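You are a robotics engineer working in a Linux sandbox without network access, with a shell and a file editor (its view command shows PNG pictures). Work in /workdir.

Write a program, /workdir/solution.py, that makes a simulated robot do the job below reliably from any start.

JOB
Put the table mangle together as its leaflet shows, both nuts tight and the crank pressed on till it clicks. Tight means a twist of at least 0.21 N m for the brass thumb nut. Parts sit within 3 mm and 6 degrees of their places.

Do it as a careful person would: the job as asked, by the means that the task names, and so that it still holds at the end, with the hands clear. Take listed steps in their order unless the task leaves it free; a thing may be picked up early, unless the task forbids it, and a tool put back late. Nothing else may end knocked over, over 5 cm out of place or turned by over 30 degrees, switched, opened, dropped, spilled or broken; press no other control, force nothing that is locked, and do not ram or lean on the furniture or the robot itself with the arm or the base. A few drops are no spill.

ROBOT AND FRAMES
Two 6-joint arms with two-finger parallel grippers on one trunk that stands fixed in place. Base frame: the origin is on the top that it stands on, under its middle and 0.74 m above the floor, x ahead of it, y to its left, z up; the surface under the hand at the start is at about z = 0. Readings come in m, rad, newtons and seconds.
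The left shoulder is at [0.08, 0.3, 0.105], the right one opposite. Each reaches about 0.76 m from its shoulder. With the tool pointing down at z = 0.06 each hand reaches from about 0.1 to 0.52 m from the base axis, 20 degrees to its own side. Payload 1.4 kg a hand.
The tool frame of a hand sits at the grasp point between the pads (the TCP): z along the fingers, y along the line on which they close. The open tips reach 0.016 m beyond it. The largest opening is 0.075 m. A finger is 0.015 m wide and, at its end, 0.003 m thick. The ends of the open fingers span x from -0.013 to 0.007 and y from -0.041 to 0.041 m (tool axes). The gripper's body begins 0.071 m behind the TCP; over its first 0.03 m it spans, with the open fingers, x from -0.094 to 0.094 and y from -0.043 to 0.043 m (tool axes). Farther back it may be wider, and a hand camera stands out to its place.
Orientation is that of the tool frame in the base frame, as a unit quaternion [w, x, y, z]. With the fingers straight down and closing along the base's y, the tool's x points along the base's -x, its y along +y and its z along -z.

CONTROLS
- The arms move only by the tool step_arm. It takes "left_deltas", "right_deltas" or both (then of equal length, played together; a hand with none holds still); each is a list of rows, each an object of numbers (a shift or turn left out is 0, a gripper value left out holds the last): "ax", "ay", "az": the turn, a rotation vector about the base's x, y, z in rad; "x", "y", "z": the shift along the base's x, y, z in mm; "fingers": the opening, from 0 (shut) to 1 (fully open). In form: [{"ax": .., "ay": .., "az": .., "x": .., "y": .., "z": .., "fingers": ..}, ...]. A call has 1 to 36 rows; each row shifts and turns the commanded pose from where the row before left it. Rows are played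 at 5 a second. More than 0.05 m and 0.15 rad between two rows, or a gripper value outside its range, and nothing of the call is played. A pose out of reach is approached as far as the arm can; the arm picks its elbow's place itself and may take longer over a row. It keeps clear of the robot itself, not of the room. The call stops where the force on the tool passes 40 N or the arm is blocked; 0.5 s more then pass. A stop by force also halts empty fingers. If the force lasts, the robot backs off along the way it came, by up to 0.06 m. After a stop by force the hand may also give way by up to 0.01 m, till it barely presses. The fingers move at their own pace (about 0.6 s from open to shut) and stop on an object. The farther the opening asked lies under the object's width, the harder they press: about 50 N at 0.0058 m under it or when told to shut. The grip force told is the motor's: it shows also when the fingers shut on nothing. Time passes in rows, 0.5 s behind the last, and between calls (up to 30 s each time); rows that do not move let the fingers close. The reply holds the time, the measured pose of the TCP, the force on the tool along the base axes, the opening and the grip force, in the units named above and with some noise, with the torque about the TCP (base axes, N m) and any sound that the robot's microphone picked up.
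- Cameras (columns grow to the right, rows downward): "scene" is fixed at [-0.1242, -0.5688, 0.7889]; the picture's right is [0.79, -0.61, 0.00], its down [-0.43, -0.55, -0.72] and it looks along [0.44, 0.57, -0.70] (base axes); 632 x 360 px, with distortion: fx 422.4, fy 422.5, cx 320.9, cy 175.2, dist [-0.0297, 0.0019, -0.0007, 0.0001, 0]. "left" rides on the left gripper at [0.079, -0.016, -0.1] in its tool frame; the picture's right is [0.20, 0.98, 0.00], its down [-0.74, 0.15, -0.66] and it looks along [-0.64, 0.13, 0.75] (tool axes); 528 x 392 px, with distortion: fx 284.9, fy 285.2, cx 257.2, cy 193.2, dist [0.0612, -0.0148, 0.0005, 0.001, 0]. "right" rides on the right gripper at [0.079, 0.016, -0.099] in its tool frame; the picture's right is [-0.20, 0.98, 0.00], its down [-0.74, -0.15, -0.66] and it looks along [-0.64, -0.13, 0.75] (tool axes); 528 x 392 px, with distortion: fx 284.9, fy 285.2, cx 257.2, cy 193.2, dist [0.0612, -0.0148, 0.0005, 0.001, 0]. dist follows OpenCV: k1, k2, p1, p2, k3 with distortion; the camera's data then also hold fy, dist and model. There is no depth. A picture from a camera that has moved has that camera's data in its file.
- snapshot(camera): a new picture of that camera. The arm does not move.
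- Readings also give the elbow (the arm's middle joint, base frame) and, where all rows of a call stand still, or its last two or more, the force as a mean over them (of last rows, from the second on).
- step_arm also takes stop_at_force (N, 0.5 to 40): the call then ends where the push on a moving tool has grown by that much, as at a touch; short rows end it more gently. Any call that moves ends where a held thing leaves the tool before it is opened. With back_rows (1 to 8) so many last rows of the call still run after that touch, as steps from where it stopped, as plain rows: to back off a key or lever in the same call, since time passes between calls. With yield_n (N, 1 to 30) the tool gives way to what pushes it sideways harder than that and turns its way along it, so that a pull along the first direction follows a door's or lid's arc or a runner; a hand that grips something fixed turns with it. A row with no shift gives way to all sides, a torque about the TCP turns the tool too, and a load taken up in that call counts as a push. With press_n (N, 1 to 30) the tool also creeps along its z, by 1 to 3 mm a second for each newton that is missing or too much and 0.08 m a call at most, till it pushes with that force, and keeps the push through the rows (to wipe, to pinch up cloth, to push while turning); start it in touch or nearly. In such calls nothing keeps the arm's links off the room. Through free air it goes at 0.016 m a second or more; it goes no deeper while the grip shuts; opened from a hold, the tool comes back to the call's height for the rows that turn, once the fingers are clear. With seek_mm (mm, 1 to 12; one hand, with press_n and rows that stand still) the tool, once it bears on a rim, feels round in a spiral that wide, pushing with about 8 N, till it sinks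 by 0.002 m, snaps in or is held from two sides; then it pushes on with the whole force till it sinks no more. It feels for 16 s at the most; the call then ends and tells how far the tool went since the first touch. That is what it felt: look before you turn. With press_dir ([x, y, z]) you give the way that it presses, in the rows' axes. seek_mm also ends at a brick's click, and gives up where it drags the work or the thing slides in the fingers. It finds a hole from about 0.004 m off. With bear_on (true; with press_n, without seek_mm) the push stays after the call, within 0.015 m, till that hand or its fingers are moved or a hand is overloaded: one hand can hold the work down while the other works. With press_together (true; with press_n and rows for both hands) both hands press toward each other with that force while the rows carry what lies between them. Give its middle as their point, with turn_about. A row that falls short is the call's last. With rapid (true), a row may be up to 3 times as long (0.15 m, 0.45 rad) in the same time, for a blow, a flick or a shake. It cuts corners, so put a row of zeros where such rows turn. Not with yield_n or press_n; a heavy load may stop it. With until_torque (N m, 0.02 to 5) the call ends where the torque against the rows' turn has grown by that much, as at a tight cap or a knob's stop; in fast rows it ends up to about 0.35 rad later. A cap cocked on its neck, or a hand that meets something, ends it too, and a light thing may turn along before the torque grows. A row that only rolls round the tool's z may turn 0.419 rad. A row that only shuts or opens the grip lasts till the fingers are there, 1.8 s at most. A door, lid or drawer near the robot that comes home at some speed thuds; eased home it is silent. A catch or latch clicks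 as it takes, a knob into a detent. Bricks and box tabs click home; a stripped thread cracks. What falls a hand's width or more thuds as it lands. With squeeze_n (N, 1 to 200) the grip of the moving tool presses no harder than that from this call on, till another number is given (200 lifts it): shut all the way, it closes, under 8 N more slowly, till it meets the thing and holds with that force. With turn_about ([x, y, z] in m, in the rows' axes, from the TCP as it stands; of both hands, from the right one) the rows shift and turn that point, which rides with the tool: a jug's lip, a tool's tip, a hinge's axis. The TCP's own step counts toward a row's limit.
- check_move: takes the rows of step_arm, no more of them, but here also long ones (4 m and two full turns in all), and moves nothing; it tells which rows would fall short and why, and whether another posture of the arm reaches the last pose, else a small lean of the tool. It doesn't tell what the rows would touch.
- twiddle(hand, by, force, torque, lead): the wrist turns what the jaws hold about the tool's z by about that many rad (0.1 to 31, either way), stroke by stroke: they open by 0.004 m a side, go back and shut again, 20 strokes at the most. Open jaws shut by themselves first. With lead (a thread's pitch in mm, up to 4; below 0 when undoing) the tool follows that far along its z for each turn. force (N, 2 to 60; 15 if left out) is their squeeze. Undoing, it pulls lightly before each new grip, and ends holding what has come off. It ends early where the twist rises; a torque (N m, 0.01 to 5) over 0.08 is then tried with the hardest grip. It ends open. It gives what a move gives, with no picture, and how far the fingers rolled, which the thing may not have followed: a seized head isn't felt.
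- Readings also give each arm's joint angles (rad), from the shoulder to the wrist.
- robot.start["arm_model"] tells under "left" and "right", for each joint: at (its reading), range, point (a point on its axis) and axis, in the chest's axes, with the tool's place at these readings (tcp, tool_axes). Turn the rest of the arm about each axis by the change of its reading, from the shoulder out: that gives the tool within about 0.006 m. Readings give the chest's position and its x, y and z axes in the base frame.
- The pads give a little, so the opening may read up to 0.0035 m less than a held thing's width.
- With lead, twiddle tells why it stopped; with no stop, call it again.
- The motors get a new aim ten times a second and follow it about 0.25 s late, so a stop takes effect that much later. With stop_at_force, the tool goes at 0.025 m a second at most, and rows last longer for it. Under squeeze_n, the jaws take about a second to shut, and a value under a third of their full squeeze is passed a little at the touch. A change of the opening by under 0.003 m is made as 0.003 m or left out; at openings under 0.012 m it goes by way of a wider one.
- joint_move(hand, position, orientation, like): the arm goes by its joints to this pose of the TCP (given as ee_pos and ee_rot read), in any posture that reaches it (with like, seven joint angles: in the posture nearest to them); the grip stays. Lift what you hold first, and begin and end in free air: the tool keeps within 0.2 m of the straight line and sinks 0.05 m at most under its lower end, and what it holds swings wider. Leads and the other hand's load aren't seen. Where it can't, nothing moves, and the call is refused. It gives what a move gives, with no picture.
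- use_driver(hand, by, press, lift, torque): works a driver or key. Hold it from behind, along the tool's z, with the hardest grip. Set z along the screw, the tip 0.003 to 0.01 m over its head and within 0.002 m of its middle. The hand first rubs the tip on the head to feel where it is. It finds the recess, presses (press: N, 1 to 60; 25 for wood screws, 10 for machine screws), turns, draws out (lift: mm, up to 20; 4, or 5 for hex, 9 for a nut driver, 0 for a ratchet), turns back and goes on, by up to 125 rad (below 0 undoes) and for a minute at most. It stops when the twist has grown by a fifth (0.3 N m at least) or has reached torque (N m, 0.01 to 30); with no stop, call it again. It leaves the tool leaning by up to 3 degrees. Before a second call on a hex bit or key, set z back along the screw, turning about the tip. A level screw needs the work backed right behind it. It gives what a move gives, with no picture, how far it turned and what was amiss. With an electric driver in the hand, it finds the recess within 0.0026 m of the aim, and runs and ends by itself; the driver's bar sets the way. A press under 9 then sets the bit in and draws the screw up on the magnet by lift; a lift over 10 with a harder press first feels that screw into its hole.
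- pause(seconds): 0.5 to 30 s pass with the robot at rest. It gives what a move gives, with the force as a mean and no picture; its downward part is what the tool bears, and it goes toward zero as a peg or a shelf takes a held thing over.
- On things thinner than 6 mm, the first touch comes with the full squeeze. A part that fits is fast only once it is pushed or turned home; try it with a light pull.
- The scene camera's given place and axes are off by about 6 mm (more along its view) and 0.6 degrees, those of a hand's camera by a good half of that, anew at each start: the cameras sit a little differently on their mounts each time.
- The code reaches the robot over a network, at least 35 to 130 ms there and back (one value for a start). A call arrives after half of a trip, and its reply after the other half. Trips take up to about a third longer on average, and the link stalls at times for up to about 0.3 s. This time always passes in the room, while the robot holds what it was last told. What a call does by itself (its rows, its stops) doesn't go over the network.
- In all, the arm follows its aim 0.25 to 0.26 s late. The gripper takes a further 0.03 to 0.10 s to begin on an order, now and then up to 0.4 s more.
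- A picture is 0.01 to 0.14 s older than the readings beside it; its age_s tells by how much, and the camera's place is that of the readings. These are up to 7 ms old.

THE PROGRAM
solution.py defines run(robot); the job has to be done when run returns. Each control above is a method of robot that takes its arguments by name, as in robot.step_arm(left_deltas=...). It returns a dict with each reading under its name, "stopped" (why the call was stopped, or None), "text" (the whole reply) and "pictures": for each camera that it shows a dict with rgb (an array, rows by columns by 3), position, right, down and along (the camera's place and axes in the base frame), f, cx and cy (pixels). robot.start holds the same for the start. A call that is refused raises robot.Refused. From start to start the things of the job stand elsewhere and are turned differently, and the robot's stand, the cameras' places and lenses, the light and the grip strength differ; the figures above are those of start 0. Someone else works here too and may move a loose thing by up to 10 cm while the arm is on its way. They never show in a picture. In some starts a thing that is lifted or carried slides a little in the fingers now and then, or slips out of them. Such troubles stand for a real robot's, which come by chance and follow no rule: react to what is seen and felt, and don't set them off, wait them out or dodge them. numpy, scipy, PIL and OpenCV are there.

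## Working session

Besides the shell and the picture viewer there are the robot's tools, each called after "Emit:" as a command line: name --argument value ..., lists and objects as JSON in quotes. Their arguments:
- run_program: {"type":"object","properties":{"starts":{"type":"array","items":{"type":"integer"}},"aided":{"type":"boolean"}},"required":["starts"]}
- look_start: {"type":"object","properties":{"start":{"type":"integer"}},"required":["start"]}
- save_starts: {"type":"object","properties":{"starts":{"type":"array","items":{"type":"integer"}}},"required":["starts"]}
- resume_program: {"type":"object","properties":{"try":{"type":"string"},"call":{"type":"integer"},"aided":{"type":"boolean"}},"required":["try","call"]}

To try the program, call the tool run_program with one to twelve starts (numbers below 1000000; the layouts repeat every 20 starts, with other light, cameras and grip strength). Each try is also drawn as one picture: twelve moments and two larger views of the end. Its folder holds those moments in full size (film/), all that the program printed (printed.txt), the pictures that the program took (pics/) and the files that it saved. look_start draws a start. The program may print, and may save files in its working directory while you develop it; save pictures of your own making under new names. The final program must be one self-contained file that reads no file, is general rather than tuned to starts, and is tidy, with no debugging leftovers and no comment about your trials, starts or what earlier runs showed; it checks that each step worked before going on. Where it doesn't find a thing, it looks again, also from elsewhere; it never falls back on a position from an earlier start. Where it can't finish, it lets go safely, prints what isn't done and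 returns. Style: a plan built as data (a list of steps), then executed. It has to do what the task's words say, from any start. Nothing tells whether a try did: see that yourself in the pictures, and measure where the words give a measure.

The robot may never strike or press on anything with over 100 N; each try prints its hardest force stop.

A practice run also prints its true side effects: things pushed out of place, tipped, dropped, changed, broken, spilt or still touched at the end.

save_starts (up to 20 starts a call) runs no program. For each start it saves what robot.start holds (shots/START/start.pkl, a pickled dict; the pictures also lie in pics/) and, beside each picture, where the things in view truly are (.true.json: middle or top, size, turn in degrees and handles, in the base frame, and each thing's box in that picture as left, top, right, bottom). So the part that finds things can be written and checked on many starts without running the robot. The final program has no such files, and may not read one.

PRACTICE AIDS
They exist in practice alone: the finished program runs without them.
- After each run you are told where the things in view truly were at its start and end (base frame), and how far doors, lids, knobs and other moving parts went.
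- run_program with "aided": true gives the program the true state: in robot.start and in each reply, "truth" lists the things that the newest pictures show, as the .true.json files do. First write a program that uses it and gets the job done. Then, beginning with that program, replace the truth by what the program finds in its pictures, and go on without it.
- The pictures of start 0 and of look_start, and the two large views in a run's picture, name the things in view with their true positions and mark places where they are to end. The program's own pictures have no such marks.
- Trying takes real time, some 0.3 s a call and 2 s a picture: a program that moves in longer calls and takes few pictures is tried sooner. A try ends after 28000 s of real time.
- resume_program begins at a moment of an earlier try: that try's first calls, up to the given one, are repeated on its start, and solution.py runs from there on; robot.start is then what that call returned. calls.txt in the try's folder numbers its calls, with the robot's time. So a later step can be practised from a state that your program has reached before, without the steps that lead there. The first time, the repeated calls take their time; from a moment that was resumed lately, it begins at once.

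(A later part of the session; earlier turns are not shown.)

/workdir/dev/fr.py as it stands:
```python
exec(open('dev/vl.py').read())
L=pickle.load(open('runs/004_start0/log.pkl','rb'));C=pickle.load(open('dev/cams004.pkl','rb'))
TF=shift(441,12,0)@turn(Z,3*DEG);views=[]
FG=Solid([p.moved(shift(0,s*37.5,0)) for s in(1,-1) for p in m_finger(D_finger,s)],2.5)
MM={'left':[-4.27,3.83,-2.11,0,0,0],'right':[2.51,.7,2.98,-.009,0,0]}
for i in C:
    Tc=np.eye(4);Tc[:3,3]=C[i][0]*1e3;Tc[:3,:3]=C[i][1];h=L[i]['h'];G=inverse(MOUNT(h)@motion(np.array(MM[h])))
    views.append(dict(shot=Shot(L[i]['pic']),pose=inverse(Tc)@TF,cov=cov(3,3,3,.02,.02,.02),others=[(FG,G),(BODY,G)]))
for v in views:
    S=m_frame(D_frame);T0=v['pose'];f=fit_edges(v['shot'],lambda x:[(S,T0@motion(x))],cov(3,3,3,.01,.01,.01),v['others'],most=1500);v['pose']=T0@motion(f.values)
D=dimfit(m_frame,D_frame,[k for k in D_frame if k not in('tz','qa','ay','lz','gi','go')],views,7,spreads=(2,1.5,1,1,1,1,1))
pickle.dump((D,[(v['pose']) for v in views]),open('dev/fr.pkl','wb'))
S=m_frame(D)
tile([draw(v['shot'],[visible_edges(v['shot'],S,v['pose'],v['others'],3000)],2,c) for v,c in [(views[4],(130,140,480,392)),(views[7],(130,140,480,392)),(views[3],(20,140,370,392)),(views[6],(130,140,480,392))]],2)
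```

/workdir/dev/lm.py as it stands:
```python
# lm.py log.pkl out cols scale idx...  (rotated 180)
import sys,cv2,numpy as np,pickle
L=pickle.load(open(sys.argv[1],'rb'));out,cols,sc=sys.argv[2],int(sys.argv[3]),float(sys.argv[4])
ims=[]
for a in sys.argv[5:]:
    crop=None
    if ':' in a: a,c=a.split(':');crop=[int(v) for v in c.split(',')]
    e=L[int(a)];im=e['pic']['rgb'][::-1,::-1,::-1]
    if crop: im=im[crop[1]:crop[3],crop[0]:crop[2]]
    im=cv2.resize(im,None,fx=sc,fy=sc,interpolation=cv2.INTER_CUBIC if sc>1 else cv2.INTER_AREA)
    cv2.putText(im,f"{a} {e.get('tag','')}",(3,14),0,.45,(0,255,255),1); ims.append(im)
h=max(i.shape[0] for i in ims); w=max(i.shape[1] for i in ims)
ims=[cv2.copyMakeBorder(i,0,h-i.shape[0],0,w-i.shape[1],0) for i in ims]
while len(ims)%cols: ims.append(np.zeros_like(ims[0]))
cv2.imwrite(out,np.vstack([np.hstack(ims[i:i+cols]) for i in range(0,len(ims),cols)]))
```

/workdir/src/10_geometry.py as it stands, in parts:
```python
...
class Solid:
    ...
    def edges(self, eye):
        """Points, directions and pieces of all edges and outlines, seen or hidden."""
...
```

```bash
cd /workdir; sed -i 's/GRIPPER_TINT = np.array(\[1.03, 1.0, 0.97\])/GRIPPER_TINT = np.array([1.03, 1.0, 0.97], np.float32)/' src/30_vision.py; python3 dev/fr.py
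python3 dev/lm.py runs/006_start0/log.pkl v/b.png 4 1.3 38:130,100,400,392 39:130,100,400,392 40:130,100,400,392 41:130,100,400,392
```

```text
support [0.55 0.55 0.58 0.6  0.61 0.5  0.57 0.62]
bx=77.63(0.07) by=145.16(0.14) bz=15.65(0.20) yi=112.29(0.06) yo=135.53(0.07) ci=115.60(0.10) co=132.24(0.09) cx=14.10(0.07) px=30.60(0.05) sx=6.62(0.03) fz=50.23(0.27) pz=122.78(0.11) gx=54.97(0.14) gz=47.07(0.21) ax=22.45(0.04) az=156.26(0.10) ar=6.13(0.03) qx=48.20(0.08) qy=74.93(0.05) qz=66.81(0.14) q1=15.99(0.13) q2=23.66(0.12) q3=8.75(0.04) q4=4.16(0.11) nh=12.81(0.11) nr=3.56(0.05) kx=47.95(0.19) kr=6.87(0.12) tr=2.81(0.04) br=6.23(0.16)
```

View /workdir/v/b.png

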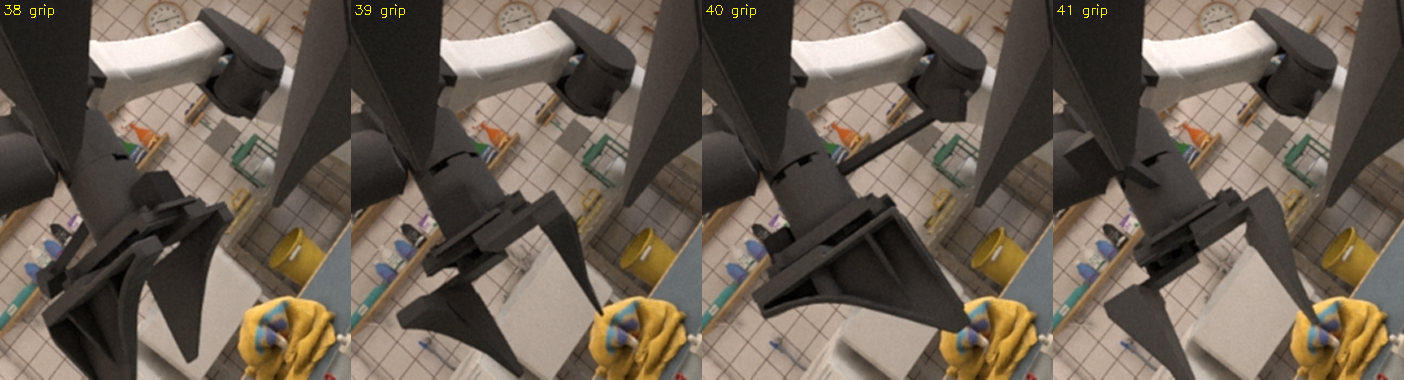

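```bash
cd /workdir && ls -la . dev src runs && cat src/10_geometry.py
```

```text
.:
total 48
drwxr-xr-x  9 agent agent 4096 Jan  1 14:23 .
drwxr-xr-x 22 root  root  4096 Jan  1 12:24 ..
drwxr-xr-x  2 agent agent 4096 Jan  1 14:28 dev
drwxr-xr-x  2 agent agent 4096 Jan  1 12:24 pics
drwxr-xr-x 10 agent agent 4096 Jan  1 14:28 runs
drwxr-xr-x 22 agent agent 4096 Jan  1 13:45 shots
-rw-r--r--  1 agent agent 7988 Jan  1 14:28 solution.py
drwxr-xr-x  2 agent agent 4096 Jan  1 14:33 src
drwxr-xr-x  3 agent agent 4096 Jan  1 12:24 start0
drwxr-xr-x  2 agent agent 4096 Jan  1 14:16 v

dev:
total 96
drwxr-xr-x 2 agent agent 4096 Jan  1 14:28 .
drwxr-xr-x 9 agent agent 4096 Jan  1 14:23 ..
-rw-r--r-- 1 agent agent 2194 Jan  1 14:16 ba0.py
-rw-r--r-- 1 agent agent 1452 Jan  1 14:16 cams004.pkl
-rw-r--r-- 1 agent agent 1011 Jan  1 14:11 e1.py
-rw-r--r-- 1 agent agent 2109 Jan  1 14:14 e2.py
-rw-r--r-- 1 agent agent 2715 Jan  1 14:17 e3.py
-rw-r--r-- 1 agent agent 2025 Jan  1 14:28 e4.py
-rw-r--r-- 1 agent agent 1234 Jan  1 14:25 fing.py
-rw-r--r-- 1 agent agent 2181 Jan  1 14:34 fr.pkl
-rw-r--r-- 1 agent agent 1169 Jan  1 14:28 fr.py
-rw-r--r-- 1 agent agent  899 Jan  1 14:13 kin0.py
-rw-r--r-- 1 agent agent  756 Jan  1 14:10 lay.py
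-rw-r--r-- 1 agent agent  865 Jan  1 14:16 lm.py
-rw-r--r-- 1 agent agent  861 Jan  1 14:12 m.py
-rw-r--r-- 1 agent agent 5546 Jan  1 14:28 models.py
-rw-r--r-- 1 agent agent  988 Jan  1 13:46 mont.py
-rw-r--r-- 1 agent agent 1140 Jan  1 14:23 ov0.py
-rw-r--r-- 1 agent agent 2592 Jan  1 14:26 parts.py
-rw-r--r-- 1 agent agent 1728 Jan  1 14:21 tri.py
-rw-r--r-- 1 agent agent 4022 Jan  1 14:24 vl.py
-rw-r--r-- 1 agent agent 5963 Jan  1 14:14 xlib.py

runs:
total 40
drwxr-xr-x 10 agent agent 4096 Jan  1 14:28 .
drwxr-xr-x  9 agent agent 4096 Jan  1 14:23 ..
drwxr-xr-x  3 agent agent 4096 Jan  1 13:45 002_start1
drwxr-xr-x  4 agent agent 4096 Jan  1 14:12 003_start0
drwxr-xr-x  4 agent agent 4096 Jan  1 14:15 004_start0
drwxr-xr-x  4 agent agent 4096 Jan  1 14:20 005_start0
drwxr-xr-x  4 agent agent 4096 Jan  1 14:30 006_start0
drwxr-xr-x  4 agent agent 4096 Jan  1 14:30 006_start2
drwxr-xr-x  4 agent agent 4096 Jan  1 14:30 006_start5
drwxr-xr-x  4 agent agent 4096 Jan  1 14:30 006_start9

src:
total 32
drwxr-xr-x 2 agent agent  4096 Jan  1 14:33 .
drwxr-xr-x 9 agent agent  4096 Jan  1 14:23 ..
-rw-r--r-- 1 agent agent 10250 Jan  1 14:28 10_geometry.py
-rw-r--r-- 1 agent agent 11930 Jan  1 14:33 30_vision.py
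import math
from collections import namedtuple

import cv2
import numpy as np
from scipy.spatial import ConvexHull
from scipy.spatial.transform import Rotation

# ----------------------------------------------------------------------------
# Poses (4 x 4 matrices; lengths in mm, angles in rad)
# ----------------------------------------------------------------------------

DEG = math.pi / 180
X, Y, Z = np.eye(3)


def unit(v):
    v = np.asarray(v, float)
    return v / np.maximum(np.linalg.norm(v, axis=-1, keepdims=True), 1e-12)


def shift(x=0.0, y=0.0, z=0.0):
    pose = np.eye(4)
    pose[:3, 3] = x, y, z
    return pose


def turn(axis, angle=1.0):
    pose = np.eye(4)
    pose[:3, :3] = cv2.Rodrigues(np.asarray(axis, float) * angle)[0]
    return pose


def motion(v):
    """The pose of a shift v[:3] and a rotation vector v[3:]."""
    pose = turn(v[3:6])
    pose[:3, 3] = v[:3]
    return pose


def as_motion(pose):
    return np.r_[pose[:3, 3], Rotation.from_matrix(pose[:3, :3]).as_rotvec()]


def inverse(pose):
    back = np.eye(4)
    back[:3, :3] = pose[:3, :3].T
    back[:3, 3] = -pose[:3, :3].T @ pose[:3, 3]
    return back


def apply(pose, points):
    return np.asarray(points, float) @ pose[:3, :3].T + pose[:3, 3]


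def apart(a, b):
    """Distance and angle between two poses."""
    cosine = ((a[:3, :3] * b[:3, :3]).sum() - 1) / 2
    return np.linalg.norm(a[:3, 3] - b[:3, 3]), math.acos(min(1.0, max(-1.0, cosine)))


def blend(a, b, part):
    step = as_motion(inverse(a) @ b)
    return a @ motion(step * part)


def heading(pose):
    return math.atan2(pose[1, 0], pose[0, 0])


def wrap(angle, period=2 * math.pi):
    return (angle + period / 2) % period - period / 2


def across(axis):
    """Two unit vectors at right angles to an axis and to each other."""
    u = unit(np.cross(axis, X if abs(axis[0]) < 0.8 else Y))
    return u, np.cross(axis, u)


# ----------------------------------------------------------------------------
# Solids made of convex pieces
# ----------------------------------------------------------------------------

SKIN = 0.12


class Hull:
    """A convex polyhedron; a blended one has no edges that show."""

    def __init__(self, corners, colour, blended=False):
        self.corners, self.colour, self.blended = np.array(corners, float), colour, blended
        planes = []
        for plane in ConvexHull(self.corners).equations:
            if not any(np.abs(plane - known).max() < 1e-4 for known in planes):
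                planes.append(plane)
        self.planes = np.array(planes)

    def moved(self, pose):
        return Hull(apply(pose, self.corners), self.colour, self.blended)

    def distance(self, points):
        return (points @ self.planes[:, :3].T + self.planes[:, 3]).max(-1)

    def entry(self, eye, rays):
        """Where each ray enters the piece (inf: nowhere)."""
        rate = rays @ self.planes[:, :3].T
        height = self.planes[:, :3] @ eye + self.planes[:, 3] + SKIN
        reach = -height / np.where(np.abs(rate) < 1e-9, 1e-9, rate)
        near = np.where(rate < 0, reach, -np.inf).max(1)
        far = np.where(rate >= 0, reach, np.inf).min(1)
        return np.where((near < far) & (near > 0), near, np.inf)

    def creases(self, spacing):
        """Points on the edges and the edges' directions."""
        on = np.abs(self.corners @ self.planes[:, :3].T + self.planes[:, 3]) < 1e-3
        points, tangents = [], []
        for i, j in zip(*np.triu_indices(len(self.corners), 1)):
            side = self.corners[j] - self.corners[i]
            if (on[i] & on[j]).sum() >= 2 and np.linalg.norm(side) > 1.5:
                count = max(1, int(np.linalg.norm(side) / spacing))
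                points.append(self.corners[i] + np.outer((np.arange(count) + 0.5) / count, side))
                tangents.append(np.tile(unit(side), (count, 1)))
        return np.vstack(points), np.vstack(tangents)


class Rod:
    """A round bar from a to b; a blended one has no rims that show."""

    def __init__(self, a, b, radius, colour, blended=False):
        self.a, self.b = np.array(a, float), np.array(b, float)
        self.radius, self.colour, self.blended = radius, colour, blended
        self.length = np.linalg.norm(self.b - self.a)
        self.axis = (self.b - self.a) / self.length
        u, v = across(self.axis)
        self.corners = np.array([end + radius * (i * u + j * v) for end in (self.a, self.b)
                                 for i in (-1, 1) for j in (-1, 1)])

    def moved(self, pose):
        return Rod(apply(pose, self.a), apply(pose, self.b), self.radius, self.colour, self.blended)

    def distance(self, points):
        along = (points - self.a) @ self.axis
        radial = np.linalg.norm(points - self.a - along[..., None] * self.axis, axis=-1)
        return np.maximum(radial - self.radius, np.abs(along - self.length / 2) - self.length / 2)

    def entry(self, eye, rays):
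        start, rate = (eye - self.a) @ self.axis, rays @ self.axis
        offset, flat = eye - self.a - start * self.axis, rays - np.outer(rate, self.axis)
        a, b = (flat * flat).sum(1) + 1e-12, flat @ offset
        square = b * b - a * (offset @ offset - (self.radius - SKIN) ** 2)
        root = np.sqrt(np.maximum(square, 0))
        rate = np.where(np.abs(rate) < 1e-9, 1e-9, rate)
        ends = (SKIN - start) / rate, (self.length - SKIN - start) / rate
        near = np.maximum((-b - root) / a, np.minimum(*ends))
        far = np.minimum((-b + root) / a, np.maximum(*ends))
        return np.where((square > 0) & (near < far) & (near > 0), near, np.inf)

    def creases(self, spacing):
        rims = [circle(end, self.axis, self.radius, spacing) for end in (self.a, self.b)]
        return np.vstack([rim[0] for rim in rims]), np.vstack([rim[1] for rim in rims])

    def outline(self, eye, spacing):
        """Points on the two lines where the bar turns away from the eye."""
        offset = eye - self.a - ((eye - self.a) @ self.axis) * self.axis
        cosine = self.radius / max(np.linalg.norm(offset), 1e-6)
        if cosine > 0.9:
            return np.zeros((0, 3))
        toward, side = unit(offset), np.cross(self.axis, unit(offset))
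        count = max(2, int(self.length / spacing))
        line = self.a + np.outer((np.arange(count) + 0.5) / count, self.b - self.a)
        sine = math.sqrt(1 - cosine ** 2)
        return np.vstack([line + self.radius * (cosine * toward + s * sine * side) for s in (-1, 1)])


def circle(centre, axis, radius, spacing):
    u, v = across(axis)
    angles = np.linspace(0, 2 * math.pi, max(14, int(2 * math.pi * radius / spacing)), endpoint=False)
    cos, sin = np.cos(angles)[:, None], np.sin(angles)[:, None]
    return centre + radius * (cos * u + sin * v), cos * v - sin * u


def box(xs, ys, zs, colour, blended=False):
    return Hull([(x, y, z) for x in xs for y in ys for z in zs], colour, blended)


def prism(profile, ys, colour):
    """A profile in x and z, drawn out along y."""
    return Hull([(x, y, z) for x, z in profile for y in ys], colour)


def bore(centre, axis, radius):
    """The mouth of a hole, as a dark disc that lies in the face."""
    centre, axis = np.array(centre, float), np.array(axis, float)
    return Rod(centre - 0.5 * axis, centre + 0.05 * axis, radius, "hole")


class Solid:
    """A rigid thing: its pieces, and points on the edges that can show in a picture."""

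    def __init__(self, pieces, spacing):
        self.pieces, self.spacing = pieces, spacing
        self.colours = np.array([piece.colour for piece in pieces] + [""])
        self.blended = np.array([piece.blended for piece in pieces])
        self.corners = np.vstack([piece.corners for piece in pieces])
        self.middles = np.array([piece.corners.mean(0) for piece in pieces])
        self.radii = np.array([np.linalg.norm(piece.corners - middle, axis=1).max()
                               for piece, middle in zip(pieces, self.middles)])
        found = [self._open_creases(index) for index in range(len(pieces))]
        self.points, self.tangents, self.owners = (np.concatenate(part) for part in zip(*found))

    def _open_creases(self, index):
        """A piece's edges without those that are buried or lie in a flat face."""
        piece = self.pieces[index]
        points, tangents = piece.creases(self.spacing)
        if piece.blended:
            keep = np.zeros(len(points), bool)
        elif piece.colour == "hole":
            keep = (points - piece.a) @ piece.axis > piece.length / 2
        else:
            u = unit(np.cross(tangents, (0.31, 0.57, 0.76)))
            v = np.cross(tangents, u)
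            ring = np.stack([points + 0.3 * (math.cos(a) * u + math.sin(a) * v)
                             for a in np.linspace(0.1, 0.1 + 2 * math.pi, 24, endpoint=False)], 1)
            filled = (self.distance(ring) < 0.02).mean(1)
            keep = (filled < 0.8) & (np.abs(filled - 0.5) > 0.1)
        return points[keep], tangents[keep], np.full(keep.sum(), index)

    def distance(self, points):
        return np.min([piece.distance(points) for piece in self.pieces], 0)

    def cast(self, eye, rays):
        """For unit rays: how far to the first piece, and which it is (-1: none)."""
        depth, which = np.full(len(rays), np.inf), np.full(len(rays), -1)
        offsets = self.middles - eye
        passing = (offsets ** 2).sum(1) - (rays @ offsets.T) ** 2 < self.radii ** 2
        for index in np.flatnonzero(passing.any(0)):
            rows = np.flatnonzero(passing[:, index])
            entry = self.pieces[index].entry(eye, rays[rows])
            nearer = entry < depth[rows]
            depth[rows[nearer]], which[rows[nearer]] = entry[nearer], index
        return depth, which

    def edges(self, eye):
        """Points, directions and pieces of all edges and outlines, seen or hidden."""
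        found = [(self.points, self.tangents, self.owners)]
        for index, piece in enumerate(self.pieces):
            if isinstance(piece, Rod) and piece.length > 2:
                line = piece.outline(eye, self.spacing)
                found.append((line, np.tile(piece.axis, (len(line), 1)), np.full(len(line), index)))
        return (np.concatenate(part) for part in zip(*found))
```

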